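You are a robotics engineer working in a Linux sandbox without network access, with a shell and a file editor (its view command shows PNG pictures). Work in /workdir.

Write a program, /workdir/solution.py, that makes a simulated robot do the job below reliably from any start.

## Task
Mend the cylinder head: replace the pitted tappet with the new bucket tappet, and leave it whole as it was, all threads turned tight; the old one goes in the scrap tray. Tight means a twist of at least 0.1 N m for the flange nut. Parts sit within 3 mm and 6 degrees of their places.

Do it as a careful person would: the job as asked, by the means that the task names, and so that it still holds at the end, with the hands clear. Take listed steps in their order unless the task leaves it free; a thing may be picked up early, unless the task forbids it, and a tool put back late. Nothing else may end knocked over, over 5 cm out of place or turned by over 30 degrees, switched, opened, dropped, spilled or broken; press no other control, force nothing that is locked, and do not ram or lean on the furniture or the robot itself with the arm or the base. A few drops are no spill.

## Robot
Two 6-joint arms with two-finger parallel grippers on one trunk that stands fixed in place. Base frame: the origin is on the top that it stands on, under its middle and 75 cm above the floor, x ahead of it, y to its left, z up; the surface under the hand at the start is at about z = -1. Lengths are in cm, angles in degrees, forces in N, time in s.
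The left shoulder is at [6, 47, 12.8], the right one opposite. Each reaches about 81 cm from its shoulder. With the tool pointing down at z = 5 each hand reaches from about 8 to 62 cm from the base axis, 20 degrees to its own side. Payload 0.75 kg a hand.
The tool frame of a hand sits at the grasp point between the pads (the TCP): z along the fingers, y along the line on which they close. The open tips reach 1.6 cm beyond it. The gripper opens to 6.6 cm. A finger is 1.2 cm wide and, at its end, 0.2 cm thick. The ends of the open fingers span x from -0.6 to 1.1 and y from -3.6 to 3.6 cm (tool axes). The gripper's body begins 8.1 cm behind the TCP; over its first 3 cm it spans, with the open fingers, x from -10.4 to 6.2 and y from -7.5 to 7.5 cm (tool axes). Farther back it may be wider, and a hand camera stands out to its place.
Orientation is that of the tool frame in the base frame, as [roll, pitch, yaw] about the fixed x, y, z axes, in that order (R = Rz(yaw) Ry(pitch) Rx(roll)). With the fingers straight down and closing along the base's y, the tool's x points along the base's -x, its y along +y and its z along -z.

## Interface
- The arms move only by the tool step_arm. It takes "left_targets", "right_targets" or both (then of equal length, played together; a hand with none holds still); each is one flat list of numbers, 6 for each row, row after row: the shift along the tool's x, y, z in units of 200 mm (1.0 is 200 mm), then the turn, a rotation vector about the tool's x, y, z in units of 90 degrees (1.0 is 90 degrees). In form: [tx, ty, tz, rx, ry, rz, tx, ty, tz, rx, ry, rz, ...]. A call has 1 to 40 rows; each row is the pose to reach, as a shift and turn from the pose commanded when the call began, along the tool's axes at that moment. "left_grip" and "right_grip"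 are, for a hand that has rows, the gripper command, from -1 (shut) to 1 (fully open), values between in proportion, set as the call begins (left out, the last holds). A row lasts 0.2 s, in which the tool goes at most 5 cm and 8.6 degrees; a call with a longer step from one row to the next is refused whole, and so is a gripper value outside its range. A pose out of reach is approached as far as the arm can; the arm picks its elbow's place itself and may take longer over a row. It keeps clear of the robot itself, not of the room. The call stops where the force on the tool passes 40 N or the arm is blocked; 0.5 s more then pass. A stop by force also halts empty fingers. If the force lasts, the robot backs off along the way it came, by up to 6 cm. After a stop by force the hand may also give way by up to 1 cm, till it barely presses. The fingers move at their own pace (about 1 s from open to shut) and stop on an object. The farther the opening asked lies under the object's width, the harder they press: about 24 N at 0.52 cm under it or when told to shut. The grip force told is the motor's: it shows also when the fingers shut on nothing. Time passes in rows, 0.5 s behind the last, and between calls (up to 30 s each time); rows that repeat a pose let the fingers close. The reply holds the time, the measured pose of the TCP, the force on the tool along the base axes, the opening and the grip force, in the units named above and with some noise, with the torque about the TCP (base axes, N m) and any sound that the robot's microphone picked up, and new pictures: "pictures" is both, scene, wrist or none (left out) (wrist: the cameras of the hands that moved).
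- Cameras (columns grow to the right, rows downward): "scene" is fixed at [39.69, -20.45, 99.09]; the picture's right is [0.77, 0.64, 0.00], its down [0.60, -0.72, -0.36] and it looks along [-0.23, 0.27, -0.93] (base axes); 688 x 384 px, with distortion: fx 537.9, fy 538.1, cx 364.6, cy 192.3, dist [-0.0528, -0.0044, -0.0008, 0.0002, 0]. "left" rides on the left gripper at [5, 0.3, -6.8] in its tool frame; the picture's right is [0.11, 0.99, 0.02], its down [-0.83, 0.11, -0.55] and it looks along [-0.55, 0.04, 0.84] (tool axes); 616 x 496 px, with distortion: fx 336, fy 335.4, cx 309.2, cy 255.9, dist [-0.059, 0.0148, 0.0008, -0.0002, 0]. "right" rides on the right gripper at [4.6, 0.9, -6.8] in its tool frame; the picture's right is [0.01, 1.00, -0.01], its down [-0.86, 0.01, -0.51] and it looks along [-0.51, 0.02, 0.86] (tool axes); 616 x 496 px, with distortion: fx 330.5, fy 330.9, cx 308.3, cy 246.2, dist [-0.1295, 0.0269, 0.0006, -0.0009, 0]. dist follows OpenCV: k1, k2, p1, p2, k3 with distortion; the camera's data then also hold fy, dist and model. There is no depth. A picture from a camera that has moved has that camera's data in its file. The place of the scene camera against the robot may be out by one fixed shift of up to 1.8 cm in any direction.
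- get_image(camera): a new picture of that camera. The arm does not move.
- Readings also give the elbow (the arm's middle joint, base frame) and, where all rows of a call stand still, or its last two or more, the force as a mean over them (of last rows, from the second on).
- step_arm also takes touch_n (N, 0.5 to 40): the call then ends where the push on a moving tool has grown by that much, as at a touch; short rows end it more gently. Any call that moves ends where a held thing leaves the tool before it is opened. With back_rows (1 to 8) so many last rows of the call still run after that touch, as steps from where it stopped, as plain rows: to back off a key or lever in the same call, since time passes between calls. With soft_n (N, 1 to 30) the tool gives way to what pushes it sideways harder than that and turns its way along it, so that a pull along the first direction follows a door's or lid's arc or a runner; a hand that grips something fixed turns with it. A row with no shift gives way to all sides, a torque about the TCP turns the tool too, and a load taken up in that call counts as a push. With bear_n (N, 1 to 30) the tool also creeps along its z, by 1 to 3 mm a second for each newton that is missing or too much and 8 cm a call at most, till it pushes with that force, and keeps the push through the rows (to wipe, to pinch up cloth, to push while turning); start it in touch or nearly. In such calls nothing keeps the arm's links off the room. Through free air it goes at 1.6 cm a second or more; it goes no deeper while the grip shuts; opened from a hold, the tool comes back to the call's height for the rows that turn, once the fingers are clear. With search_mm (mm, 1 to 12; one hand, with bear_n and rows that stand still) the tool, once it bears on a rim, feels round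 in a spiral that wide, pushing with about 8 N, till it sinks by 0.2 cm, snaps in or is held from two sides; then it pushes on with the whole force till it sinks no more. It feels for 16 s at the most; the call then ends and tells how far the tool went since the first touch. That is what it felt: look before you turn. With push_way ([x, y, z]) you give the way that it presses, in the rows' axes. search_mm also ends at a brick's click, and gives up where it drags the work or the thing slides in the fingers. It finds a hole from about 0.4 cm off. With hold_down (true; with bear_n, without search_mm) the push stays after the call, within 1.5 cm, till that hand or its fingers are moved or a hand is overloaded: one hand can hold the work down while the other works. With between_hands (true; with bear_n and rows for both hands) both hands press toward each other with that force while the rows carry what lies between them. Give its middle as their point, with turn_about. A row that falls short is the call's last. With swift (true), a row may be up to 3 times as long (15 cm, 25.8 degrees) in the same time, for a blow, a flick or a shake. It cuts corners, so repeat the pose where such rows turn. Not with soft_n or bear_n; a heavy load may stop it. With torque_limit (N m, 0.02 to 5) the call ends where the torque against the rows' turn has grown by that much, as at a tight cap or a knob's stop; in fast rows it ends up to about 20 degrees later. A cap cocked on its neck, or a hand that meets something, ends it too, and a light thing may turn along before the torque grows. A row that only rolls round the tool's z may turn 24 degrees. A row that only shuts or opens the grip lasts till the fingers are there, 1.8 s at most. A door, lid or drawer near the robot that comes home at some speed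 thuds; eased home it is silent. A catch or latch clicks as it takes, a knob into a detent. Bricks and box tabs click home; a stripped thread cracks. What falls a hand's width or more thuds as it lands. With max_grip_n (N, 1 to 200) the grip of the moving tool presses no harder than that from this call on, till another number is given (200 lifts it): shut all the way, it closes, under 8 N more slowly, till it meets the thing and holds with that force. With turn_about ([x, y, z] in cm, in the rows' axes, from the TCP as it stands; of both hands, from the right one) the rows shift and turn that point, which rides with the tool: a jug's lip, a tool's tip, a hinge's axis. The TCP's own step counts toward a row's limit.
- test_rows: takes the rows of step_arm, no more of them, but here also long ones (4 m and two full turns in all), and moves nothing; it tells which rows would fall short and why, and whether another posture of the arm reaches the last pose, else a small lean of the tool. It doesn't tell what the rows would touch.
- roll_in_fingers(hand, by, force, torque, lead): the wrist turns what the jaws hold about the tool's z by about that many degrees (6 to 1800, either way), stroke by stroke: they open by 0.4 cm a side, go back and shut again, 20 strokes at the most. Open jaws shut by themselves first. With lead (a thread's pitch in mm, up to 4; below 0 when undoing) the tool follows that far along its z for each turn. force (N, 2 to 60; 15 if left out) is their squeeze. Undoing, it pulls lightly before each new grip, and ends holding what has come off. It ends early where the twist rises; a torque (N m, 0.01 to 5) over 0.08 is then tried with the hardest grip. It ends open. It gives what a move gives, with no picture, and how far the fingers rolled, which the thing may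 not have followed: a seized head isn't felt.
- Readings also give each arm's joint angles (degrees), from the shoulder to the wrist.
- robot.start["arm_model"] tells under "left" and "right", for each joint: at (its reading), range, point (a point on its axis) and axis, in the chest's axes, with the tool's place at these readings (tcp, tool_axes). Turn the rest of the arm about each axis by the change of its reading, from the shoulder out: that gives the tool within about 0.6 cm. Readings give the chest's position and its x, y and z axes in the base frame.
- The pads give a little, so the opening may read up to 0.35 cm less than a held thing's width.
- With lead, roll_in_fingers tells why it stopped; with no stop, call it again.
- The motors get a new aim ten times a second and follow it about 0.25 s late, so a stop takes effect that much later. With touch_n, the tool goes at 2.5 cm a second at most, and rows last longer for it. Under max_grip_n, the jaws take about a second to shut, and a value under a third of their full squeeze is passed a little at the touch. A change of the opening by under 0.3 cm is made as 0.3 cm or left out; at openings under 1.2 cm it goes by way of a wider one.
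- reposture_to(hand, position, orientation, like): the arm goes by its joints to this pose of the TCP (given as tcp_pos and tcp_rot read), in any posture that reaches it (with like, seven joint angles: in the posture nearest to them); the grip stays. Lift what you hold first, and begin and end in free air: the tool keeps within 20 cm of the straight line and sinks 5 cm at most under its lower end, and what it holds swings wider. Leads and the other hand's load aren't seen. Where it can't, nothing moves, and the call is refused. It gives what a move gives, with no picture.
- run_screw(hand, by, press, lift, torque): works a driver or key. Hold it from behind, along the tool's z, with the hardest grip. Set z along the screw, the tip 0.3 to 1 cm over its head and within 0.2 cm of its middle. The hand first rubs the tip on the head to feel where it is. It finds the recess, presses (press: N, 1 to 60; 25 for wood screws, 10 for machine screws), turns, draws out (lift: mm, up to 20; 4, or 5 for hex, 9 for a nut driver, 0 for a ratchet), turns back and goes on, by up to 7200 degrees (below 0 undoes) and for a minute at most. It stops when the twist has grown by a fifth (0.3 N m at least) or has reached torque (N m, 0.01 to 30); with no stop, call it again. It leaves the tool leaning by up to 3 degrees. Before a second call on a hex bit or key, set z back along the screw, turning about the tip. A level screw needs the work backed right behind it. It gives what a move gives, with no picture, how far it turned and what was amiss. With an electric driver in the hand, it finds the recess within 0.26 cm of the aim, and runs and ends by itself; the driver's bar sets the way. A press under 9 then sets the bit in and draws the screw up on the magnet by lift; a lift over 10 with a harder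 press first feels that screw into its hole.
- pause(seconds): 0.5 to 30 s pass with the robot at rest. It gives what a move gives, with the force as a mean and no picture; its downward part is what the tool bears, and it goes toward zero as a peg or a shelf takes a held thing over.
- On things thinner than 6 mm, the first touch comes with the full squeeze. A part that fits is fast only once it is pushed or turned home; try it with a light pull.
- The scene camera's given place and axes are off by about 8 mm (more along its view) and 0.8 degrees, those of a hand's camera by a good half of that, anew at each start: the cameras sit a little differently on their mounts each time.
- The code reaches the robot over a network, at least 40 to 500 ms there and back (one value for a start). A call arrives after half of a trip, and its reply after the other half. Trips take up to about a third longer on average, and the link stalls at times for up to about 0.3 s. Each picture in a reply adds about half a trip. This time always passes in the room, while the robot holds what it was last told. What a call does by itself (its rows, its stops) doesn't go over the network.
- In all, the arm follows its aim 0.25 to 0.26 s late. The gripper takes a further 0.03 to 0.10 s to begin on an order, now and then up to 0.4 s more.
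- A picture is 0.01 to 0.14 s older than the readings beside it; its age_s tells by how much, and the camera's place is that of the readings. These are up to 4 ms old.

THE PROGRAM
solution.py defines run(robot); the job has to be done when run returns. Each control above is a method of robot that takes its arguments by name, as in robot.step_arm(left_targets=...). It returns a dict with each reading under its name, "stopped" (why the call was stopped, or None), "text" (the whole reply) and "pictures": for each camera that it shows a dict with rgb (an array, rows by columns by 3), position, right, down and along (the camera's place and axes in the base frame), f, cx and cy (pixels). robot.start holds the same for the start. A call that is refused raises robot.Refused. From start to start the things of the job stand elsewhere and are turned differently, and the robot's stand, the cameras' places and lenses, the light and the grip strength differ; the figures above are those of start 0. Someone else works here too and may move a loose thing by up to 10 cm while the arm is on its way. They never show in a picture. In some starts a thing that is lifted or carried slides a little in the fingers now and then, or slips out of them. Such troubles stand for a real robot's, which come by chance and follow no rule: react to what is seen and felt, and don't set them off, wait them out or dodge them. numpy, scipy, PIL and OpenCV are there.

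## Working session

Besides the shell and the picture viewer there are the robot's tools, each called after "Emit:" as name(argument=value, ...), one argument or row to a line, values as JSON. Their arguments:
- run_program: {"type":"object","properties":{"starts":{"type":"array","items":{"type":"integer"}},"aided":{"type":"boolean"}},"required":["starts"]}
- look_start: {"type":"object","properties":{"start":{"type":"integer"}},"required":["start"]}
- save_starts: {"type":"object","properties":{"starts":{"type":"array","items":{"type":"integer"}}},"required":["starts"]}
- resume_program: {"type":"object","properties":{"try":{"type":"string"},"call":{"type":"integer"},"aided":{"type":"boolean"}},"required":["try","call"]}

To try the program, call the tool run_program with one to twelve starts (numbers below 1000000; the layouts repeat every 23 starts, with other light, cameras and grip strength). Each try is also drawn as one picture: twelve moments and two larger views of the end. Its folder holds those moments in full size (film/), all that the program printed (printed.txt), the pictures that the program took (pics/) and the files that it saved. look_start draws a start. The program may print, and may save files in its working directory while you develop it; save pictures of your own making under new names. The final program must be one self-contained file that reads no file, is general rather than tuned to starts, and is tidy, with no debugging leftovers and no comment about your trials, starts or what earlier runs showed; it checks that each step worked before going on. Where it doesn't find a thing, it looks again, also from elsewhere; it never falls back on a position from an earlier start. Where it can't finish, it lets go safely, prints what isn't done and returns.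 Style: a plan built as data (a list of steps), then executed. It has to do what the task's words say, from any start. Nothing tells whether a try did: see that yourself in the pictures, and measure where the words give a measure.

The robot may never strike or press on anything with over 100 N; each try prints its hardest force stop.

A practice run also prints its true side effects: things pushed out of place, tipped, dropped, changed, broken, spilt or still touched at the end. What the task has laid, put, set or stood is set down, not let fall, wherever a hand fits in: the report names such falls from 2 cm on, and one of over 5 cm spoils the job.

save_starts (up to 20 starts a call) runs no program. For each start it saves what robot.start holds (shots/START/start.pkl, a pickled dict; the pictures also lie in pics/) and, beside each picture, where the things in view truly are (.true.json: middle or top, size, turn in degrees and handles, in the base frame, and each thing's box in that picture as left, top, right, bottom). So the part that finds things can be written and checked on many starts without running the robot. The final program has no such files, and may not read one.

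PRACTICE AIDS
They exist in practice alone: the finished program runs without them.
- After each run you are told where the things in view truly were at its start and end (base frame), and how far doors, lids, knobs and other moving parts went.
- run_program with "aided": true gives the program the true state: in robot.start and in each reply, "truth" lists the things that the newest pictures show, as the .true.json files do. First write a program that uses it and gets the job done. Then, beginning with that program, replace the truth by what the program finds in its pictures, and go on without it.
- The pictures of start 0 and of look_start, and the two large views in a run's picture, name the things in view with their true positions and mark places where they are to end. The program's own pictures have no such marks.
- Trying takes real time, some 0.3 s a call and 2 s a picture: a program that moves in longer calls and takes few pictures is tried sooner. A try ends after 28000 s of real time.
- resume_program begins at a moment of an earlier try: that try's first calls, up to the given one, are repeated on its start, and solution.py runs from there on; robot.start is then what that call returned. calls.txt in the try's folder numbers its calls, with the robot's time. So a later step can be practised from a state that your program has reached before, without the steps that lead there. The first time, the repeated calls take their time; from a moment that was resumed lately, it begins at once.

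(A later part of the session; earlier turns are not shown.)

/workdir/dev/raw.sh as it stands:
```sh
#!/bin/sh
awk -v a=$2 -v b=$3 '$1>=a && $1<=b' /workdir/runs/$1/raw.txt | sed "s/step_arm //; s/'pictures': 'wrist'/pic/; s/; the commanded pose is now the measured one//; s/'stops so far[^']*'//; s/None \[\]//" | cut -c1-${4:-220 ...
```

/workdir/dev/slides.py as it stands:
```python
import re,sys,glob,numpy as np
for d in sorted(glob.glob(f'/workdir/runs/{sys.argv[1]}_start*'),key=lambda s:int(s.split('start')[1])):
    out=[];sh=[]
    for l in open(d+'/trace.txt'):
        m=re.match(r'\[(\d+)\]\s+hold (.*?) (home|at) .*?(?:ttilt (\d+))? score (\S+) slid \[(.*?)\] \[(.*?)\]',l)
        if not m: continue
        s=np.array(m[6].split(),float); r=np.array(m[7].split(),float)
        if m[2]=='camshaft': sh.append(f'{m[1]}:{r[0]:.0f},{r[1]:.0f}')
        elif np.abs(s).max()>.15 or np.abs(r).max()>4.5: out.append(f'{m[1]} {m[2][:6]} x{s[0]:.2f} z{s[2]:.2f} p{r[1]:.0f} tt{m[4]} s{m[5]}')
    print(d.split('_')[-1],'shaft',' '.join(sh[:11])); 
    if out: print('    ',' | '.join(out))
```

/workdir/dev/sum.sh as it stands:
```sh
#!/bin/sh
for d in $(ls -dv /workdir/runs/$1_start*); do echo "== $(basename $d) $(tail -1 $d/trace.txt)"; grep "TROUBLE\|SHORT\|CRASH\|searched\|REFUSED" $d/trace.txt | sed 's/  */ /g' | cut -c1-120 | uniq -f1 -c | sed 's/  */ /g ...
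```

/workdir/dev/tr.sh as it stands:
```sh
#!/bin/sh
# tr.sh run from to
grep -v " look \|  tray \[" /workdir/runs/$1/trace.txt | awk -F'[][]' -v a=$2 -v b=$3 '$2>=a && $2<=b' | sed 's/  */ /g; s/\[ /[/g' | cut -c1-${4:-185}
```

Emit:
run_program(
  starts=[12,13,14,15,16,17,18,19,20,21,22,1],
  aided=true,
)

```text
start 12: the program ran to its end; ended at 1701 s after 676 calls; force stops 0; side effects: none; picture: runs/022_start12/film.png
truly, at the start (base frame, cm): bucket tappet middle [15.6, -11.0, 9.0], turned 102.0 degrees; bucket tappet middle [14.8, -7.3, 9.0], turned 102.0 degrees; bucket tappet middle [13.0, 1.2, 9.0], turned 102.0 degrees; bucket tappet middle [24.2, 0.3, 1.0], turned 62.0 degrees; bucket tappet middle [11.1, 9.8, 9.0], turned 102.0 degrees; camshaft middle [13.7, -2.2, 12.0], turned 102.0 degrees; cam bearing cap middle [14.3, -4.9, 12.8], turned 102.0 degrees; cam bearing cap middle [12.5, 3.7, 12.8], turned 102.0 degrees; flange nut middle [16.4, -4.4, 14.4], turned -3.0 degrees; flange nut middle [12.2, -5.3, 14.3], turned -133.0 degrees; flange nut middle [14.6, 4.1, 14.4], turned -14.0 degrees; flange nut middle [10.3, 3.2, 14.3], turned 102.0 degrees; pitted tappet middle [11.9, 6.1, 9.0], turned 102.0 degrees; scrap tray top [6.2, 27.1, 0.1], turned -98.0 degrees; camshaft rest middle [33.2, -30.7, 1.7], turned 68.0 degrees; red scrap tray middle [6.2, 27.1, 1.0], turned 82.0 degrees
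truly, at the end (base frame, cm): bucket tappet middle [15.6, -11.0, 9.0], turned 102.0 degrees; bucket tappet middle [14.8, -7.3, 9.0], turned 102.0 degrees; bucket tappet middle [13.0, 1.2, 9.0], turned 102.0 degrees; bucket tappet middle [12.0, 6.1, 9.0], turned 141.0 degrees; bucket tappet middle [11.1, 9.8, 9.0], turned 102.0 degrees; camshaft middle [13.7, -2.1, 12.0], turned 102.0 degrees; cam bearing cap middle [14.3, -4.9, 12.7], turned 102.0 degrees; cam bearing cap middle [12.4, 3.7, 12.7], turned 102.0 degrees; flange nut middle [16.4, -4.4, 14.3], turned 101.0 degrees; flange nut middle [12.2, -5.3, 14.3], turned 99.0 degrees; flange nut middle [14.6, 4.1, 14.3], turned 102.0 degrees; flange nut middle [10.3, 3.2, 14.3], turned 100.0 degrees; pitted tappet middle [6.4, 26.9, 1.4], turned -134.0 degrees; scrap tray top [6.3, 26.9, 0.1], turned -98.0 degrees; camshaft rest middle [33.2, -30.7, 1.7], turned 68.0 degrees; red scrap tray middle [6.3, 26.9, 1.0], turned 82.0 degrees
The head is mended.

start 13: the program ran to its end; ended at 1803 s after 756 calls; force stops 0; side effects: none; picture: runs/022_start13/film.png
truly, at the start (base frame, cm): 
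truly, at the end (base frame, cm): 
The head is mended.

start 14: the program ran to its end; ended at 1453 s after 646 calls; force stops 0; side effects: none; picture: runs/022_start14/film.png
truly, at the start (base frame, cm): bucket tappet middle [14.5, 4.6, 9.1], turned -90.0 degrees; bucket tappet middle [4.4, -26.4, 1.2], turned -151.0 degrees; bucket tappet middle [14.4, -12.8, 9.1], turned -90.0 degrees; bucket tappet middle [14.4, -16.5, 9.1], turned -90.0 degrees; camshaft middle [14.5, -4.4, 12.1], turned -90.0 degrees; cam bearing cap middle [14.5, -1.6, 12.9], turned -90.0 degrees; cam bearing cap middle [14.4, -10.3, 12.9], turned -90.0 degrees; flange nut middle [12.3, -1.6, 14.4], turned -90.0 degrees; flange nut middle [16.7, -1.6, 14.5], turned 116.0 degrees; flange nut middle [12.3, -10.3, 14.5], turned 109.0 degrees; flange nut middle [16.6, -10.3, 14.4], turned -90.0 degrees; pitted tappet middle [14.5, -4.1, 9.1], turned -90.0 degrees; scrap tray top [15.1, -28.6, 0.3], turned -13.0 degrees; red scrap tray middle [15.1, -28.6, 1.2], turned 167.0 degrees; cylinder head leaflet middle [34.9, -5.6, 14.0], turned -90.0 degrees
truly, at the end (base frame, cm): bucket tappet middle [14.5, 4.6, 9.1], turned -90.0 degrees; bucket tappet middle [14.5, 0.9, 9.1], turned -90.0 degrees; bucket tappet middle [14.5, -4.1, 9.1], turned -34.0 degrees; bucket tappet middle [14.5, -7.8, 9.1], turned -90.0 degrees; bucket tappet middle [14.4, -12.8, 9.1], turned -90.0 degrees; bucket tappet middle [14.4, -16.5, 9.1], turned -90.0 degrees; camshaft middle [14.5, -4.4, 12.1], turned -90.0 degrees; cam bearing cap middle [14.5, -1.6, 12.9], turned -91.0 degrees; cam bearing cap middle [14.4, -10.3, 12.9], turned -90.0 degrees; flange nut middle [12.3, -1.6, 14.4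], turned -46.0 degrees; flange nut middle [16.7, -1.6, 14.4], turned 13.0 degrees; flange nut middle [12.3, -10.3, 14.4], turned 16.0 degrees; flange nut middle [16.6, -10.3, 14.4], turned -47.0 degrees; pitted tappet middle [15.4, -28.3, 1.6], turned -16.0 degrees; scrap tray top [15.1, -28.5, 0.3], turned -13.0 degrees; red scrap tray middle [15.1, -28.5, 1.2], turned 167.0 degrees
The head is mended.

start 15: the program ran to its end; ended at 1472 s after 661 calls; force stops 0; side effects: none; picture: runs/022_start15/film.png
truly, at the start (base frame, cm): bucket tappet middle [15.7, -17.7, 8.2], turned 86.0 degrees; bucket tappet middle [16.3, -9.1, 8.2], turned 86.0 degrees; bucket tappet middle [28.6, 1.5, 0.4], turned 63.0 degrees; bucket tappet middle [16.9, -0.5, 8.2], turned 86.0 degrees; bucket tappet middle [17.2, 3.2, 8.2], turned 86.0 degrees; camshaft middle [16.3, -8.8, 11.2], turned 86.0 degrees; cam bearing cap middle [16.2, -11.5, 11.9], turned 86.0 degrees; cam bearing cap middle [16.8, -3.0, 11.9], turned 86.0 degrees; flange nut middle [18.3, -11.7, 13.4], turned 86.0 degrees; flange nut middle [14.0, -11.4, 13.4], turned 86.0 degrees; flange nut middle [18.9, -3.1, 13.6], turned -100.0 degrees; flange nut middle [14.6, -2.8, 13.6], turned -100.0 degrees; scrap tray top [15.1, 19.4, -0.5], turned 105.0 degrees; red scrap tray middle [15.1, 19.4, 0.3], turned -75.0 degrees; camshaft rest middle [22.7, -38.8, 1.1], turned 44.0 degrees
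truly, at the end (base frame, cm): bucket tappet middle [15.7, -17.7, 8.2], turned 86.0 degrees; bucket tappet middle [16.0, -14.0, 8.2], turned 86.0 degrees; bucket tappet middle [16.3, -9.1, 8.2], turned 86.0 degrees; bucket tappet middle [16.9, -0.5, 8.2], turned 86.0 degrees; bucket tappet middle [17.2, 3.2, 8.2], turned 86.0 degrees; camshaft middle [16.3, -8.7, 11.2], turned 86.0 degrees; cam bearing cap middle [16.1, -11.5, 11.9], turned 86.0 degrees; cam bearing cap middle [16.8, -2.9, 11.9], turned 86.0 degrees; flange nut middle [18.3, -11.7, 13.4], turned -126.0 degrees; flange nut middle [14.0, -11.4, 13.4], turned -127.0 degrees; flange nut middle [18.9, -3.1, 13.4], turned 175.0 degrees; flange nut middle [14.6, -2.8, 13.4], turned 173.0 degrees; pitted tappet middle [15.1, 19.5, 0.8], turned -119.0 degrees; scrap tray top [15.1, 19.3, -0.5], turned 105.0 degrees; camshaft rest middle [22.7, -38.8, 1.1], turned 44.0 degrees; red scrap tray middle [15.1, 19.3, 0.3], turned -75.0 degrees
The head is mended.

start 16: the program ran to its end; ended at 2026 s after 824 calls; force stops 0; side effects: none; picture: runs/022_start16/film.png
truly, at the start (base frame, cm): bucket tappet middle [17.5, 2.4, 8.2], turned -93.0 degrees; bucket tappet middle [17.3, -1.4, 8.2], turned -93.0 degrees; bucket tappet middle [17.0, -6.3, 8.2], turned -93.0 degrees; bucket tappet middle [16.9, -10.1, 8.2], turned -93.0 degrees; bucket tappet middle [4.7, -29.6, 0.3], turned -73.0 degrees; bucket tappet middle [16.4, -18.8, 8.2], turned -93.0 degrees; camshaft middle [17.0, -6.6, 11.2], turned -93.0 degrees; cam bearing cap middle [17.2, -3.9, 12.0], turned -93.0 degrees; cam bearing cap middle [16.7, -12.6, 12.0], turned -93.0 degrees; flange nut middle [15.0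, -3.7, 13.5], turned -93.0 degrees; flange nut middle [19.3, -4.0, 13.7], turned -177.0 degrees; flange nut middle [14.6, -12.5, 13.5], turned -93.0 degrees; flange nut middle [18.9, -12.7, 13.5], turned -93.0 degrees; pitted tappet middle [16.6, -15.0, 8.2], turned -93.0 degrees; scrap tray top [20.6, -33.1, -0.6], turned -50.0 degrees; cylinder head leaflet middle [38.7, -21.7, 11.7], turned -88.0 degrees
truly, at the end (base frame, cm): bucket tappet middle [17.5, 2.4, 8.2], turned -93.0 degrees; bucket tappet middle [17.3, -1.4, 8.2], turned -93.0 degrees; bucket tappet middle [16.9, -10.1, 8.2], turned -93.0 degrees; bucket tappet middle [16.6, -15.0, 8.2], turned 133.0 degrees; bucket tappet middle [16.4, -18.8, 8.2], turned -93.0 degrees; camshaft middle [17.0, -6.6, 11.2], turned -93.0 degrees; cam bearing cap middle [17.1, -3.8, 12.0], turned -93.0 degrees; cam bearing cap middle [16.8, -12.6, 12.0], turned -93.0 degrees; flange nut middle [15.0, -3.7, 13.5], turned -51.0 degrees; flange nut middle [19.3, -4.0, 13.5], turned -52.0 degrees; flange nut middle [14.6, -12.5, 13.5], turned -51.0 degrees; flange nut middle [18.9, -12.7, 13.5], turned 128.0 degrees; pitted tappet middle [20.8, -33.3, 0.7], turned 106.0 degrees; scrap tray top [20.7, -33.1, -0.6], turned -49.0 degrees; red scrap tray middle [20.7, -33.1, 0.2], turned 131.0 degrees; cylinder head leaflet middle [38.7, -21.7, 11.7], turned -88.0 degrees
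The head is mended.

start 17: the program ran to its end; ended at 1142 s after 457 calls; force stops 0; side effects: none; picture: runs/022_start17/film.png
truly, at the start (base frame, cm): bucket tappet middle [12.9, -16.7, 8.4], turned 87.0 degrees; bucket tappet middle [13.1, -13.1, 8.4], turned 87.0 degrees; bucket tappet middle [16.0, 29.7, 0.9], turned -119.0 degrees; bucket tappet middle [13.6, -4.8, 8.4], turned 87.0 degrees; bucket tappet middle [13.9, -0.1, 8.4], turned 87.0 degrees; camshaft middle [13.4, -8.1, 11.3], turned 87.0 degrees; cam bearing cap middle [13.2, -10.7, 12.0], turned 87.0 degrees; cam bearing cap middle [13.7, -2.4, 12.0], turned 87.0 degrees; flange nut middle [15.3, -10.9, 13.6], turned 67.0 degrees; flange nut middle [11.2, -10.6, 13.7], turned 109.0 degrees; flange nut middle [15.8, -2.6, 13.5], turned 87.0 degrees; flange nut middle [11.6, -2.3, 13.5], turned 87.0 degrees; scrap tray top [11.4, 16.6, 0.0], turned 133.0 degrees; camshaft rest middle [21.0, -37.4, 1.6], turned 36.0 degrees
truly, at the end (base frame, cm): bucket tappet middle [12.9, -16.7, 8.4], turned 87.0 degrees; bucket tappet middle [13.1, -13.1, 8.4], turned 87.0 degrees; bucket tappet middle [14.8, 39.0, 1.0], turned 66.0 degrees; bucket tappet middle [13.6, -4.8, 8.4], turned 87.0 degrees; bucket tappet middle [13.9, -0.1, 8.4], turned 87.0 degrees; bucket tappet middle [14.1, 3.5, 8.4], turned 87.0 degrees; camshaft middle [22.9, -62.2, 1.4], turned 86.0 degrees; cam bearing cap middle [6.7, -26.8, 0.5], turned -154.0 degrees; cam bearing cap middle [28.5, -10.4, 0.5], turned 177.0 degrees; flange nut middle [24.6, -24.5, 0.2], turned 7.0 degrees; flange nut middle [0.7, -26.9, 0.2], turned 48.0 degrees; flange nut middle [20.7, -28.6, 0.2], turned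 -34.0 degrees; flange nut middle [0.5, -20.8, 0.2], turned -153.0 degrees; pitted tappet middle [11.5, 16.4, 1.2], turned 121.0 degrees; red scrap tray middle [11.4, 16.5, 0.8], turned -47.0 degrees; camshaft rest middle [21.0, -37.4, 1.6], turned 36.0 degrees
Stopped: the new tappet was not found. Not done: fit the new tappet in place of the pitted tappet.

start 18: the program ran to its end; ended at 1634 s after 692 calls; force stops 0; side effects: none; picture: runs/022_start18/film.png
truly, at the start (base frame, cm): bucket tappet middle [14.1, -13.5, 8.7], turned 88.0 degrees; bucket tappet middle [14.2, -9.7, 8.7], turned 88.0 degrees; bucket tappet middle [14.6, -1.0, 8.7], turned 88.0 degrees; bucket tappet middle [31.3, 18.1, 0.7], turned 122.0 degrees; camshaft middle [14.4, -4.5, 11.7], turned 88.0 degrees; cam bearing cap middle [14.3, -7.2, 12.4], turned 88.0 degrees; cam bearing cap middle [14.7, 1.5, 12.4], turned 88.0 degrees; flange nut middle [16.5, -7.3, 14.0], turned 88.0 degrees; flange nut middle [12.2, -7.2, 14.1], turned 14.0 degrees; flange nut middle [16.9, 1.4, 14.0], turned 88.0 degrees; pitted tappet middle [14.9, 7.7, 8.7], turned 88.0 degrees; scrap tray top [17.9, 27.5, -0.2], turned -82.0 degrees; red scrap tray middle [17.9, 27.5, 0.7], turned 98.0 degrees; camshaft rest middle [29.3, -35.4, 1.4], turned 80.0 degrees
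truly, at the end (base frame, cm): bucket tappet middle [14.1, -13.5, 8.7], turned 88.0 degrees; bucket tappet middle [14.2, -9.7, 8.7], turned 88.0 degrees; bucket tappet middle [14.6, -1.0, 8.7], turned 88.0 degrees; bucket tappet middle [14.9, 7.7, 8.7], turned 143.0 degrees; camshaft middle [14.4, -4.4, 11.7], turned 88.0 degrees; cam bearing cap middle [14.3, -7.2, 12.4], turned 88.0 degrees; cam bearing cap middle [14.7, 1.5, 12.4], turned 87.0 degrees; flange nut middle [16.5, -7.3, 14.0], turned 24.0 degrees; flange nut middle [12.2, -7.2, 14.0], turned -156.0 degrees; flange nut middle [16.9, 1.4, 14.0], turned 144.0 degrees; flange nut middle [12.5, 1.6, 14.0], turned 144.0 degrees; pitted tappet middle [17.9, 26.8, 1.1], turned -75.0 degrees; scrap tray top [17.9, 27.3, -0.2], turned -81.0 degrees; camshaft rest middle [29.3, -35.4, 1.4], turned 80.0 degrees; red scrap tray middle [17.9, 27.3, 0.7], turned 99.0 degrees
The head is mended.

start 19: the program ran to its end; ended at 1865 s after 794 calls; force stops 0; side effects: none; picture: runs/022_start19/film.png
truly, at the start (base frame, cm): bucket tappet middle [16.5, -6.6, 8.0], turned -80.0 degrees; bucket tappet middle [3.4, -13.2, 0.6], turned -173.0 degrees; camshaft middle [15.9, -3.4, 10.8], turned -80.0 degrees; cam bearing cap middle [15.5, -0.9, 11.5], turned -80.0 degrees; cam bearing cap middle [16.9, -8.9, 11.5], turned -80.0 degrees; flange nut middle [13.5, -1.2, 13.0], turned -80.0 degrees; flange nut middle [17.5, -0.5, 13.2], turned -132.0 degrees; flange nut middle [14.8, -9.3, 13.1], turned -72.0 degrees; flange nut middle [18.9, -8.6, 13.0], turned -80.0 degrees; pitted tappet middle [17.3, -11.2, 8.0], turned -80.0 degrees; scrap tray top [11.0, -27.0, -0.2], turned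 -56.0 degrees; cylinder head leaflet middle [46.9, -12.9, 12.4], turned -93.0 degrees; red scrap tray middle [11.0, -27.0, 0.6], turned 124.0 degrees
truly, at the end (base frame, cm): bucket tappet middle [14.5, 4.9, 8.0], turned -80.0 degrees; bucket tappet middle [15.1, 1.4, 8.0], turned -80.0 degrees; bucket tappet middle [16.5, -6.6, 8.0], turned -80.0 degrees; bucket tappet middle [17.3, -11.2, 8.0], turned 127.0 degrees; camshaft middle [15.9, -3.3, 10.8], turned -80.0 degrees; cam bearing cap middle [15.5, -0.9, 11.5], turned -80.0 degrees; cam bearing cap middle [16.9, -8.9, 11.5], turned -80.0 degrees; flange nut middle [13.5, -1.2, 13.0], turned -16.0 degrees; flange nut middle [17.5, -0.5, 13.0], turned 103.0 degrees; flange nut middle [14.8, -9.3, 13.0], turned -77.0 degrees; flange nut middle [18.9, -8.6, 13.0], turned -81.0 degrees; pitted tappet middle [11.3, -27.4, 1.0], turned 106.0 degrees; scrap tray top [11.1, -26.9, -0.2], turned -56.0 degrees; red scrap tray middle [11.1, -26.9, 0.6], turned 124.0 degrees; cylinder head leaflet middle [46.9, -12.9, 12.4], turned -93.0 degrees; camshaft rest middle [-4.8, 19.7, 1.4], turned -75.0 degrees
The head is mended.

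start 20: the program ran to its end; ended at 1481 s after 614 calls; force stops 0; side effects: none; picture: runs/022_start20/film.png
truly, at the start (base frame, cm): bucket tappet middle [8.7, -32.9, 0.4], turned 56.0 degrees; bucket tappet middle [15.4, 1.0, 8.3], turned -82.0 degrees; bucket tappet middle [16.2, -3.9, 8.3], turned -82.0 degrees; bucket tappet middle [16.7, -7.6, 8.3], turned -82.0 degrees; bucket tappet middle [17.4, -12.5, 8.3], turned -82.0 degrees; bucket tappet middle [17.9, -16.2, 8.3], turned -82.0 degrees; camshaft middle [16.2, -4.2, 11.3], turned -82.0 degrees; cam bearing cap middle [15.8, -1.4, 12.1], turned -82.0 degrees; cam bearing cap middle [17.0, -10.1, 12.1], turned -82.0 degrees; flange nut middle [13.6, -1.7, 13.6], turned -82.0 degrees; flange nut middle [18.0, -1.1, 13.6], turned -82.0 degrees; flange nut middle [14.9, -10.4, 13.8], turned 61.0 degrees; flange nut middle [19.2, -9.7, 13.6], turned -82.0 degrees; pitted tappet middle [14.9, 4.8, 8.3], turned -82.0 degrees; scrap tray top [21.2, -26.8, -0.5], turned -90.0 degrees; red scrap tray middle [21.2, -26.8, 0.3], turned 90.0 degrees
truly, at the end (base frame, cm): bucket tappet middle [14.9, 4.8, 8.3], turned -95.0 degrees; bucket tappet middle [15.4, 1.0, 8.3], turned -82.0 degrees; bucket tappet middle [16.2, -3.9, 8.3], turned -82.0 degrees; bucket tappet middle [16.7, -7.6, 8.3], turned -82.0 degrees; bucket tappet middle [17.4, -12.5, 8.3], turned -82.0 degrees; bucket tappet middle [17.9, -16.2, 8.3], turned -82.0 degrees; camshaft middle [16.2, -4.1, 11.3], turned -82.0 degrees; cam bearing cap middle [15.8, -1.4, 12.1], turned -82.0 degrees; cam bearing cap middle [17.1, -10.0, 12.1], turned -82.0 degrees; flange nut middle [13.6, -1.7, 13.6], turned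 28.0 degrees; flange nut middle [18.0, -1.1, 13.6], turned 30.0 degrees; flange nut middle [14.9, -10.4, 13.6], turned 30.0 degrees; flange nut middle [19.2, -9.7, 13.6], turned -125.0 degrees; pitted tappet middle [21.1, -26.8, 0.8], turned -45.0 degrees; scrap tray top [21.2, -26.7, -0.5], turned -90.0 degrees; red scrap tray middle [21.2, -26.7, 0.3], turned 90.0 degrees
The head is mended.

start 21: the program ran to its end; ended at 1719 s after 781 calls; force stops 0; side effects: none; picture: runs/022_start21/film.png
truly, at the start (base frame, cm): bucket tappet middle [12.6, 9.7, 8.0], turned -86.0 degrees; bucket tappet middle [12.8, 6.2, 8.0], turned -86.0 degrees; bucket tappet middle [13.2, 1.5, 8.0], turned -86.0 degrees; bucket tappet middle [13.4, -2.0, 8.0], turned -86.0 degrees; bucket tappet middle [5.4, -24.3, 0.5], turned 38.0 degrees; camshaft middle [13.2, 1.2, 10.8], turned -86.0 degrees; cam bearing cap middle [13.0, 3.8, 11.5], turned -86.0 degrees; cam bearing cap middle [13.6, -4.4, 11.5], turned -86.0 degrees; flange nut middle [10.9, 3.7, 13.0], turned 128.0 degrees; flange nut middle [15.0, 4.0, 12.9], turned -86.0 degrees; flange nut middle [11.5, -4.5, 13.0], turned 37.0 degrees; flange nut middle [15.7, -4.2, 13.0], turned 27.0 degrees; pitted tappet middle [13.8, -6.7, 8.0], turned -86.0 degrees; scrap tray top [17.2, -23.9, -0.4], turned 85.0 degrees; red scrap tray middle [17.2, -23.9, 0.4], turned -95.0 degrees; cylinder head leaflet middle [39.3, 13.6, 12.9], turned -98.0 degrees
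truly, at the end (base frame, cm): bucket tappet middle [12.6, 9.7, 8.0], turned -86.0 degrees; bucket tappet middle [12.8, 6.2, 8.0], turned -86.0 degrees; bucket tappet middle [13.2, 1.5, 8.0], turned -86.0 degrees; bucket tappet middle [13.4, -2.0, 8.0], turned -86.0 degrees; bucket tappet middle [13.8, -6.7, 8.0], turned -67.0 degrees; camshaft middle [13.2, 1.3, 10.8], turned -86.0 degrees; cam bearing cap middle [13.0, 3.8, 11.5], turned -86.0 degrees; cam bearing cap middle [13.6, -4.3, 11.5], turned -86.0 degrees; flange nut middle [10.9, 3.7, 12.9], turned 12.0 degrees; flange nut middle [15.0, 4.0, 12.9], turned -53.0 degrees; flange nut middle [11.5, -4.5, 12.9], turned -50.0 degrees; flange nut middle [15.7, -4.2, 12.9], turned -49.0 degrees; pitted tappet middle [17.1, -24.8, 0.8], turned -73.0 degrees; scrap tray top [17.3, -23.7, -0.4], turned 85.0 degrees; red scrap tray middle [17.3, -23.7, 0.4], turned -95.0 degrees; cylinder head leaflet middle [39.9, 14.6, 12.9], turned -97.0 degrees
The head is mended.

start 22: the program ran to its end; ended at 1883 s after 566 calls; force stops 0; side effects: none; picture: runs/022_start22/film.png
truly, at the start (base frame, cm): bucket tappet middle [14.5, 2.4, 7.9], turned -97.0 degrees; bucket tappet middle [14.1, -1.1, 7.9], turned -97.0 degrees; bucket tappet middle [0.1, -23.9, 0.4], turned -27.0 degrees; bucket tappet middle [13.2, -9.3, 7.9], turned -97.0 degrees; bucket tappet middle [12.6, -13.9, 7.9], turned -97.0 degrees; camshaft middle [13.5, -6.0, 10.7], turned -97.0 degrees; cam bearing cap middle [13.8, -3.4, 11.5], turned -97.0 degrees; cam bearing cap middle [12.9, -11.6, 11.5], turned -97.0 degrees; flange nut middle [11.8, -3.2, 12.9], turned -97.0 degrees; flange nut middle [15.9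, -3.7, 12.9], turned -97.0 degrees; flange nut middle [10.8, -11.4, 12.9], turned -97.0 degrees; flange nut middle [14.9, -11.9, 13.1], turned 146.0 degrees; scrap tray top [17.1, -31.8, -0.4], turned 61.0 degrees; red scrap tray middle [17.1, -31.8, 0.4], turned -119.0 degrees; shampoo bottle middle [35.6, 79.5, 4.6], turned -97.0 degrees; polish bottle middle [28.2, 80.4, 4.6], turned -97.0 degrees
truly, at the end (base frame, cm): bucket tappet middle [14.5, 2.4, 7.9], turned -97.0 degrees; bucket tappet middle [14.1, -1.1, 7.9], turned -97.0 degrees; bucket tappet middle [13.2, -9.3, 7.9], turned -97.0 degrees; bucket tappet middle [12.6, -13.9, 7.9], turned -97.0 degrees; camshaft middle [13.6, -5.9, 10.7], turned -97.0 degrees; cam bearing cap middle [13.9, -3.4, 11.5], turned -97.0 degrees; cam bearing cap middle [12.9, -11.6, 11.5], turned -97.0 degrees; flange nut middle [11.8, -3.2, 12.9], turned -29.0 degrees; flange nut middle [15.8, -5.7, 8.8], turned 97.0 degrees; flange nut middle [26.6, -39.2, -0.2], turned 81.0 degrees; flange nut middle [34.5, -35.4, -0.2], turned -154.0 degrees; pitted tappet middle [17.3, -31.6, 0.8], turned -1.0 degrees; scrap tray top [17.1, -31.7, -0.4], turned 61.0 degrees; red scrap tray middle [17.1, -31.7, 0.4], turned -119.0 degrees; cylinder head leaflet middle [42.8, -0.3, 13.1], turned -93.0 degrees; camshaft rest middle [2.6, 26.4, 1.1], turned -95.0 degrees
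Stopped: the second nut was not found. Not done: screw the second nut on.

start 1: the program ran to its end; ended at 1951 s after 786 calls; force stops 0; side effects: none; picture: runs/022_start1/film.png
truly, at the start (base frame, cm): bucket tappet middle [16.7, 4.3, 9.0], turned -97.0 degrees; bucket tappet middle [16.3, 0.6, 9.0], turned -97.0 degrees; bucket tappet middle [15.3, -7.9, 9.0], turned -97.0 degrees; bucket tappet middle [14.7, -12.7, 9.0], turned -97.0 degrees; bucket tappet middle [16.8, -25.3, 1.2], turned 155.0 degrees; camshaft middle [15.7, -4.5, 12.0], turned -97.0 degrees; cam bearing cap middle [16.0, -1.8, 12.7], turned -97.0 degrees; cam bearing cap middle [15.0, -10.3, 12.7], turned -97.0 degrees; flange nut middle [13.9, -1.5, 14.3], turned 148.0 degrees; flange nut middle [18.1, -2.0, 14.5], turned -166.0 degrees; flange nut middle [12.8, -10.1, 14.3], turned -97.0 degrees; flange nut middle [17.1, -10.6, 14.3], turned -97.0 degrees; scrap tray top [0.7, -25.6, 0.3], turned 59.0 degrees; cylinder head leaflet middle [43.4, -3.5, 13.2], turned -95.0 degrees; camshaft rest middle [7.3, 28.7, 2.1], turned -97.0 degrees; polish bottle middle [30.6, 81.8, 6.0], turned -97.0 degrees
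truly, at the end (base frame, cm): bucket tappet middle [16.7, 4.3, 9.0], turned -97.0 degrees; bucket tappet middle [16.3, 0.6, 9.0], turned -97.0 degrees; bucket tappet middle [15.3, -7.9, 9.0], turned -97.0 degrees; bucket tappet middle [14.7, -12.7, 9.0], turned -97.0 degrees; camshaft middle [15.7, -4.5, 12.0], turned -97.0 degrees; cam bearing cap middle [16.0, -1.8, 12.7], turned -97.0 degrees; cam bearing cap middle [15.0, -10.3, 12.7], turned -97.0 degrees; flange nut middle [13.9, -1.5, 14.3], turned -26.0 degrees; flange nut middle [18.1, -2.0, 14.3], turned -13.0 degrees; flange nut middle [12.8, -10.1, 14.3], turned -71.0 degrees; flange nut middle [17.1, -10.6, 14.3], turned -13.0 degrees; pitted tappet middle [0.7, -25.7, 1.6], turned 15.0 degrees; scrap tray top [0.7, -25.5, 0.3], turned 59.0 degrees; camshaft rest middle [7.3, 28.7, 2.1], turned -97.0 degrees; red scrap tray middle [0.7, -25.5, 1.1], turned -121.0 degrees; cylinder head leaflet middle [43.0, -3.4, 13.2], turned -96.0 degrees
The head is mended.
```

```bash
cd /workdir; dev/sum.sh 022 12; sed -i 's/out.append(f.{m\[1\]} {m\[2\]\[:6\]}/out.append(f'"'"'{m[1]} {m[2][:3]+m[2][-4:]}/' dev/slides.py; python3 dev/slides.py 022 | cut -c1-220; for k in 12 14 19; do grep -h "wring" runs/022_start$k/trace.txt | sed 's/  */ /g' | awk '{printf "%s %s %s %s| ", $1,$3,$4,$5}'; echo; done
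```

```text
== 022_start1 [786] END cpu 60.67
 2 [86] TROUBLE the fingers came off the first nut
 1 [276] TROUBLE the fingers came off the fourth nut
== 022_start12 [676] END cpu 59.19
== 022_start13 [756] END cpu 60.54
 1 [73] TROUBLE the fingers came off the first nut
 1 [185] TROUBLE the fingers came off the third nut
 1 [551] TROUBLE the third nut slipped out of the fingers
== 022_start14 [646] END cpu 76.28
== 022_start15 [661] END cpu 65.64
 1 [295] TROUBLE the new tappet has turned in the fingers
 1 [312] searched [-0.03 -0.03 0.01] stopped in row 2 (right hand): it sank and bears again, or is held from two sides; the
 1 [373] TROUBLE the first nut is no longer where it was
== 022_start16 [824] END cpu 77.61
 1 [384] searched [-0.03 0.15 -0.21] stopped in row 2 (right hand): it sank and bears again, or is held from two sides; the
== 022_start17 [457] END cpu 60.78
 2 [76] TROUBLE the fingers came off the first nut
 1 [166] TROUBLE the fingers came off the second nut
 1 [242] TROUBLE the fingers came off the third nut
 1 [397] TROUBLE the new tappet slipped out of the fingers
 4 [414] TROUBLE the new tappet was not found
== 022_start18 [692] END cpu 56.28
== 022_start19 [794] END cpu 60.73
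 1 [89] TROUBLE the fingers came off the first nut
 1 [169] TROUBLE the fingers came off the second nut
 1 [379] TROUBLE the new tappet does not sit in its place
== 022_start20 [614] END cpu 63.49
== 022_start21 [781] END cpu 56.03
 1 [83] TROUBLE the fingers came off the first nut
 1 [361] searched [ 0. -0.06 0.13] stopped in row 2 (right hand): it sank and bears again, or is held from two sides; the c
 1 [398] searched [ 0.01 -0.08 -0.11] None
== 022_start22 [566] END cpu 108.39
 1 [307] searched [ 0.02 0.06 -0.04] stopped in row 2 (right hand): it sank and bears again, or is held from two sides; the
 1 [469] TROUBLE the fingers came off the second nut
 1 [470] TROUBLE the second nut is not seen on its stud
 3 [502] TROUBLE the second nut was not found
start1 shaft 338:-1,0 339:0,0 341:-0,0 384:-0,0 387:-1,3 389:1,0 393:-0,1
start12 shaft 273:-1,0 274:0,-2 275:1,0 327:0,-0 329:-2,-4 331:-0,-0 335:-4,1
start13 shaft 303:-0,1 304:0,-0 305:0,0 356:-0,-0 358:5,-18 362:1,1 368:0,1
start14 shaft 253:-0,0 254:-0,0 256:-1,2 309:-1,0 312:-1,-0 314:-1,0 319:0,1
start15 shaft 260:-0,0 261:1,-0 263:0,-0 324:-2,0 327:0,-0 328:0,-0 332:-0,1
start16 shaft 341:-1,-0 342:-1,1 344:1,0 398:-0,-0 401:-2,6 403:-1,0 408:-1,1
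     385 newppet x-0.01 z-0.13 p-7 tt2 s0.75
start17 shaft 364:-0,0 365:0,-0 367:-0,-0
     337 fir cap x-0.03 z-0.16 p0 tt0 s0.67
start18 shaft 299:0,0 300:0,-6 301:0,-1 347:0,0 349:0,-2 352:0,-0 356:-0,1
start19 shaft 340:3,0 341:1,1 343:1,0 404:0,0 407:0,0 409:-0,0 415:0,1
     385 newppet x-0.09 z0.50 p-8 tt0 s0.64 | 386 newppet x-0.15 z0.28 p-7 tt4 s0.51 | 387 newppet x0.08 z-0.32 p19 tt19 s0.7
start20 shaft 256:-1,0 257:-1,1 259:0,1 304:-0,-0 307:1,3 309:0,0 313:0,1
start21 shaft 326:-1,-0 327:-0,0 328:1,0 373:-1,0 375:-0,-0 377:-1,-0 383:0,0
     363 newppet x0.06 z-0.16 p-3 tt2 s0.81
start22 shaft 267:-1,0 268:-1,0 270:1,0 321:-1,0 324:-1,-1 326:-1,-0 331:-2,1
[635] 71.84 0.07 1.22| [636] 70.94 0.18 1.22| [637] 69.74 0.28 1.22| [646] 69.66 0.0 1.22| [647] 68.66 0.14 1.22| [648] 67.95 0.29 1.22| [658] 10.67 0.16 1.22| [659] 9.37 0.29 1.22| [669] 71.15 0.03 1.22| [670] 70.15 0.15 1.22| [671] 69.25 0.26 1.22| [672] 67.95 0.37 1.22| 
[601] 45.35 0.13 1.21| [602] 44.26 0.21 1.21| [603] 42.96 0.31 1.21| [614] 43.72 0.04 1.21| [615] 43.02 0.23 1.21| [616] 41.41 0.29 1.21| [627] 46.47 0.15 1.21| [628] 45.26 0.21 1.21| [629] 44.06 0.33 1.21| [639] 44.92 0.08 1.21| [640] 43.52 0.21 1.21| [641] 42.33 0.23 1.21| [642] 41.22 0.35 1.21| 
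[748] 72.86 0.19 1.12| [749] 71.45 0.26 1.14| [750] 69.95 0.28 1.16| [762] 71.83 0.19 1.12| [763] 70.13 0.2 1.14| [764] 69.13 0.33 1.14| [774] 71.92 0.2 1.12| [775] 70.31 0.21 1.14| [776] 68.91 0.29 1.14| [787] 67.91 0.13 1.12| [788] 66.61 0.22 1.12| [789] 65.31 0.23 1.14| [790] 64.11 0.3 1.16| 
```

```bash
cd /workdir; dev/tr.sh 022_start17 290 385 175 | grep -v "route\|stroke\|lift" | head -60
```

```text
[325] hold fourth nut home [-0.01 -0.05 2.1 ] tilt 2.3 ERR [-0.04 0.03 0.05] 0 ttilt 2 score 0.64 slid [-0.03 -0.01 -0.06] [-0.46 1.97 0.05]
[325] free_place fourth nut [0. -21. 0.85] -123.93 room 4.18 cost 0.13
[327] hold fourth nut at [-0.15 -21.06 6.09] tilt 0.7 ERR [0.03 -0.07 0.01] 0 ttilt 1 score 0.56 slid [0.03 -0. -0.03] [0.4 -0.09 -0.25]
[329] press [0. 0.12 -0.07] [-1. -1.2 20.2] None
[332] sight fourth nut at [-0.01 -20.88 0.21] tilt 0.0 ERR [0.04 -0.04 -0.01] 0 ttilt 0 score 0.74 moved [-0. 0. 0.02]
[332] STEP take the first bearing cap off and lay it aside
[332] take_out first bearing cap right cost 0.0 yaw 86.07 lean 0.0
[337] hold first bearing cap home [0.03 0.03 0.16] tilt 0.6 ERR [0.02 -0. 0.02] 0 ttilt 0 score 0.67 slid [-0.03 -0.01 -0.16] [-0.41 0.2 -0.8 ]
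[338] hold first bearing cap home [0.01 0.05 3.91] tilt 0.2 ERR [0.03 0.01 -0.03] 0 ttilt 0 score 0.74 slid [0. 0.01 0.01] [0.7 -0.33 0.58]
[338] free_place first bearing cap [6. -27. 1.34] -154.38 room 3.67 cost 0.19
[339] hold first bearing cap at [6.04 -26.73 6.68] tilt 0.5 ERR [-0.07 -0.09 -0.08] 0 ttilt 1 score 0.77 slid [-0. 0. -0.] [0. -0.13 -0.03]
[341] press [0.11 0.02 -0.06] [-1.8 -6.2 29.1] None
[344] sight first bearing cap at [6.13 -26.97 0.54] tilt 0.0 ERR [-0.01 -0.03 -0.04] 0 ttilt 0 score 0.77 moved [0.01 0.01 0.09]
[344] STEP take the second bearing cap off and lay it aside
[344] take_out second bearing cap right cost 0.0 yaw 86.07 lean 0.0
[348] hold second bearing cap home [-0. -0. -0.02] tilt 0.5 ERR [0.04 -0.03 0. ] 0 ttilt 0 score 0.56 slid [0. -0.01 0.02] [-0.49 -0.04 -0.59]
[349] hold second bearing cap home [-0.1 0.02 3.31] tilt 1.0 ERR [0.04 0. -0.03] 0 ttilt 1 score 0.72 slid [0.02 0.01 0.01] [-0.23 -0.14 0.25]
[349] free_place second bearing cap [28. -11. 1.34] 176.59 room 5.69 cost 0.21
[350] hold second bearing cap at [28.03 -10.77 6.71] tilt 1.4 ERR [0.03 0.09 -0.01] 0 ttilt 1 score 0.71 slid [-0. 0. -0.] [0.33 0.18 0.19]
[352] press [0.09 0.07 -0.06] [3.1 3.4 14.9] None
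[355] sight second bearing cap at [28.1 -10.94 0.5 ] tilt 0.0 ERR [0.02 0.16 -0. ] 0 ttilt 0 score 0.78 moved [0.01 -0.02 0.06]
[355] STEP take the camshaft off and lay it aside
[355] take_out camshaft right cost 0.0 yaw 86.07 lean 0.0
[364] hold camshaft home [-0.01 -0.02 0.05] tilt 0.5 ERR [0.04 -0.01 0. ] -1 ttilt 1 score 0.64 slid [0.01 -0. -0.05] [-0.46 0.04 0.08]
[365] hold camshaft home [-0.17 -0.01 1.28] tilt 1.3 ERR [0.1 0.01 -0.06] -1 ttilt 1 score 0.67 slid [-0. -0. 0.] [0.16 -0.17 -0.05]
[365] free_place camshaft [22. -61. 1.22] 85.76 room 4.86 cost 0.29
[367] hold camshaft at [21.86 -62.35 7.36] tilt 0.8 ERR [0.23 0.16 0.04] 0 ttilt 0 score 0.67 slid [0. 0. -0.01] [-0.38 -0.05 -0.03]
[369] press [0.16 -0.2 -0.12] [-1.8 1.9 14.4] None
[372] sight camshaft at [21.87 -62.63 1.27] tilt 7.3 ERR [0.11 0.15 0.13] 0 ttilt 7 score 0.64 moved [-0.15 0.1 -0. ]
[372] STEP find the pitted tappet
[373] rust [0.01 0.01 0.35 0. 0. 0.01]
[374] rust [0.01 0.01 0.35 0.01 0. 0.01]
[374] STEP put the pitted tappet in the scrap tray
[374] take_out pitted tappet left cost 0.17 yaw -93.93 lean 16.0
[383] hold pitted tappet home [0.05 -0.02 0.02] tilt 1.2 ERR [0.03 0.01 -0.01] ttilt 0 score 0.65 slid [0.04 0. -0.03] [-0.2 -1.16 0.17]
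[384] hold pitted tappet home [0.09 0.04 2.53] tilt 0.3 ERR [0.08 -0.07 -0.04] ttilt 0 score 0.72 slid [0.03 -0.01 -0.04] [0.11 0.57 0.04]
[384] tray_pose left [11.25 16.5 0.07] 0.22
[385] tray_pose left [11.25 16.5 0.07] 0.22
[385] hold pitted tappet at [9.43 13.21 15.35] tilt 25.2 ERR [0.04 0.01 -0.04] ttilt 26 score 0.73 slid [0.01 -0. -0.03] [0.01 0.07 0.08]
[385] tray_pose left [11.25 16.5 0.07] 0.22
```

```bash
cd /workdir; dev/tr.sh 022_start17 390 402 175; dev/raw.sh 022_start17 395 397 200; echo; dev/tr.sh 022_start22 452 470 175; dev/raw.sh 022_start22 458 466 150; echo; dev/tr.sh 022_start17 62 76 100; dev/raw.sh 022_start17 66 73 130; echo; dev/tr.sh 022_start13 543 556 150
```

```text
[390] sight pitted tappet at [11.38 16.26 1.33] tilt 0.0 ERR [0.01 0.08 -0.14] ttilt 0 score 0.79 moved [0.06 -0. 0.05]
[390] STEP fit the new tappet in place of the pitted tappet
[390] fetch new tappet left cost 0.17 yaw -170.66 lean 16.0
[390] route left [16.09 29.41 7.04] -170.66 cost 0.03 top 10.04 30
[391] sight new tappet at [16.16 29.42 0.92] tilt 0.0 ERR [0.18 0.04 -0.07] ttilt 0 score 0.67 moved [0.03 0.01 0.04]
[392] sight new tappet at [16.19 29.44 0.95] tilt 0.0 ERR [0.2 0.05 -0.11] ttilt 0 score 0.64 moved [0.03 0.01 0.03]
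[395] hold new tappet at [16.18 29.42 0.94] tilt 0.5 ERR [0.1 0.04 -0.07] ttilt 0 score 0.67 slid [-0. -0.01 0.01] [-0.37 -0.42 0.12]
[396] route left [13.02 -8.4 18.53] -94.35 cost 0.13 top 18.53 26
[397] TROUBLE the new tappet slipped out of the fingers
[397] STEP fit the new tappet in place of the pitted tappet
[397] route left [13.48 29.25 18.77] -140.0 cost 0.0 top 18.77 14
[398] route left [24.48 29.25 18.77] -140.0 cost 0.0 top 18.77 9
[399] candidate new tappet 0.05 [14.74 38.74 2.12]
[399] route left [16.42 36.69 8.29] -40.0 cost 0.09 top 17.95 26
[400] sight new tappet at [14.79 38.59 0.86] tilt 0.0 ERR [-0.1 -0.15 0.11] ttilt 90 score 0.27 moved [0.06 -0.14 -0.03]
[400] route left [20.42 37.11 18.77] -40.0 cost 0.04 top 18.77 8
[401] route left [6.17 33.33 18.77] -80.0 cost 0.01 top 19.94 12
[402] candidate new tappet 0.03 [14.94 38.6 2.12]
[402] route left [16.63 36.56 8.29] -40.0 cost 0.15 top 18.44 11
395 left {'left_grip': -1.0, pic} 866.0 [16.13, 29.82, 2.98] [-178.8, 16.2, 18.5] [3.4, -0.8, 6.7] [0.24, 0.25, -0.11] 2.7 22.6 
396 left {} 867.9 [16.3, 29.76, 5.21] [-179.6, 15.7, 18.6] [0.4, 0.4, -10.9] [-0.23, -0.19, 0.11] 2.7 23.5 
397 left {pic} 871.5 [16.35, 29.8, 18.04] [-179.4, 15.8, 18.8] [1.2, -1.3, 3.2] [0.28, 0.14, -0.03] 0.0 13.9 stopped in row 10 (left hand): the held thing left the tool ['heard: thud', 'stopped in row

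[452] hold second nut home [-0.04 -0.04 1.58] tilt 0.1 ERR [-0.02 -0.05 -0.01] -1 ttilt 2 score 0.54 slid [-0.01 -0. 0.01] [0.14 -0.07 0.42]
[452] hover second nut [-0.03 0.05 0.21] 0.44
[453] press [0.09 0.17 -0.18] [1.1 11.5 16.6] None
[455] lift test 0.19 0.7 -5.8
[456] lift test 0.38 0.7 -5.9
[457] lift test 0.77 0.7 -6.0
[458] lift test 0.74 0.7 -3.3
[463] stroke False [-0.01 0.1 0.29] rise 0.62 turned -119.43 open 1.12 T -0.02 
[466] stroke False [0.09 0.05 0.01] rise 0.58 turned -119.05 open 0.0 T 0.01 
[469] TROUBLE the fingers came off the second nut
[469] STEP screw the second nut on
[469] route right [15.29 -3.43 17.08] 53.54 cost 0.0 top 18.18 24
[470] gauge second nut home [-0.04 -0.07 -0.33] tilt 0.6 ERR [-2.09 -3.47 0.3 ] -2 ttilt 0 score 0.21
[470] TROUBLE the second nut is not seen on its stud
[470] STEP screw the second nut on
[470] route right [17.01 -4.41 20.02] 40.0 cost 0.0 top 20.02 7
458 right {} 1284.0 [16.26, -2.82, 15.56] [176.3, -0.1, 113.4] [0.9, 5.9, -3.3] [0.06, -0.03, -0.01] 1.12 32.9 
459 right {} 1285.5 [16.23, -2.94, 14.8] [176.0, -0.5, 113.5] [2.0, 7.0, 7.5] [-0.01, 0.15, 0.02] 1.12 33.4 
460 right {'right_grip': -0.24} 1288.0 [16.24, -3.01, 14.68] [-178.5, 3.7, -128.2] [1.0, 4.9, 3.0] [-0.06, 0.0, -0.02] 2.52 0.1 
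461 right {} 1289.5 [15.94, -3.2, 14.1] [-176.4, 1.7, -127.1] [-2.2, -17.2, -5.0] [0.36, 0.01, 0.06] 2.52 0.2 
462 right {} 1290.9 [15.89, -2.97, 14.67] [-176.8, 1.8, -127.2] [-4.0, -15.3, -5.6] [0.36, -0.16, 0.09] 2.52 0.1 
463 right {'torque_limit': 0.13, 'right_grip': -1.0} 1293.5 [15.96, -2.91, 14.91] [177.0, 1.6, 112.7] [-1.7, -8.9, -1.6] [-0.14, 0.09, -0.02] 1.12 33.
464 right {'right_grip': -0.24} 1296.0 [16.0, -2.87, 14.97] [-177.1, 2.0, -129.1] [-3.2, -15.1, -3.3] [0.18, -0.14, 0.03] 2.52 0.1 
465 right {} 1297.5 [16.11, -2.96, 14.73] [-176.7, 2.1, -127.2] [1.7, 4.4, 4.2] [-0.18, 0.07, -0.01] 2.52 0.0 
466 right {'torque_limit': 0.13, 'right_grip': -1.0} 1300.4 [16.06, -2.96, 14.6] [176.4, 2.1, 113.1] [0.0, -2.4, 2.5] [-0.23, 0.02, 0.01] 0.0 24.3 

[63] stroke False [0.06 -0.03 0.01] rise 0.63 turned 119.76 open 1.15 T -0.05 
[65] stroke False [0.06 0.01 -0.01] rise 0.67 turned 120.27 open 1.15 T -0.04 
[66] lift test 0.24 0.67 -18.1
[67] lift test 0.32 0.67 -18.4
[70] stroke False [0.05 -0.03 0.07] rise 0.71 turned 118.84 open 1.13 T 0.0 
[71] lift test 0.26 0.71 -18.0
[72] lift test 0.46 0.71 -18.1
[73] lift test 0.98 0.71 0.5
[76] TROUBLE the fingers came off the first nut
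[76] STEP take the first nut off and lay it aside
[76] route right [14.9 -11.13 17.6 ] -63.93 cost 0.0 top 20.0 32
66 right {} 168.5 [14.18, -10.15, 16.01] [178.0, 2.2, -82.5] [-2.8, -13.3, -18.1] [0.55, 0.02, -0.04] 1.15 22.3 
67 right {} 169.9 [14.18, -10.19, 16.08] [178.1, 2.1, -82.4] [-0.3, -0.9, -18.4] [0.24, -0.08, -0.03] 1.15 23.3 
68 right {} 170.9 [14.18, -10.2, 16.06] [178.1, 2.5, -82.5] [2.8, 9.4, 9.0] [-0.56, 0.01, 0.09] 1.15 23.3 
69 right {'right_grip': -0.24} 173.1 [14.1, -10.09, 15.96] [178.5, -3.2, 157.4] [2.6, 9.9, 1.9] [0.08, -0.03, 0.03] 2.56 0.0 
70 right {'right_grip': -1.0} 175.3 [14.17, -10.17, 15.9] [178.0, 2.6, -84.4] [2.0, 7.3, 2.5] [-0.24, 0.09, 0.0] 1.13 23.1 
71 right {} 176.7 [14.19, -10.22, 16.16] [177.9, 2.4, -83.8] [-3.5, -9.9, -18.0] [0.48, -0.14, -0.08] 1.15 22.5 
72 right {} 178.1 [14.2, -10.27, 16.35] [177.9, 2.2, -83.6] [-1.0, -10.6, -18.1] [0.53, -0.05, -0.13] 1.13 23.3 
73 right {} 179.9 [14.19, -10.13, 16.88] [177.8, 2.4, -83.4] [0.2, 0.2, 0.5] [-0.08, 0.12, -0.01] 0.0 15.8 stopped in row 4 (right

[543] route left [14.65 1.44 16.55] 73.59 cost 0.07 top 16.55 14
[544] hold third nut home [-0.07 -0.25 2.24] tilt 0.7 ERR [0.03 0.07 -0.05] 0 ttilt 1 score 0.6 slid [0.02 -0. -0.03] [-0.21 -0.57 -0.16]
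[546] hold third nut home [0.03 0.01 1.24] tilt 0.8 ERR [-0.01 0.06 -0.05] 0 ttilt 1 score 0.59 slid [0.02 0. -0.03] [-0.26 -0.04 -0.13]
[546] hover third nut [-0.01 0.03 -0.13] 0.84
[547] press [-0.03 -0.07 -0.13] [1.3 -11.4 3. ] None
[549] lift test 0.26 0.71 -14.9
[550] lift test 0.56 0.71 -20.4
[551] TROUBLE the third nut slipped out of the fingers
[551] STEP screw the third nut on
[551] route left [15.79 1.45 20.72] 40.0 cost 0.01 top 20.72 22
[552] seated third nut home [-0.02 0.01 0.56] tilt 1.1 ERR [0. 0.01 0.15] -9 ttilt 0 score 0.62
[552] route left [14.63 1.36 17.05] 73.59 cost 0.03 top 19.66 14
[553] gauge third nut home [0.02 -0.01 0.57] tilt 0.5 ERR [-0. 0.04 0.12] 1 ttilt 0 score 0.75
[556] route left [14.63 1.36 17.05] -46.41 cost 0.04 top 17.92 25
```

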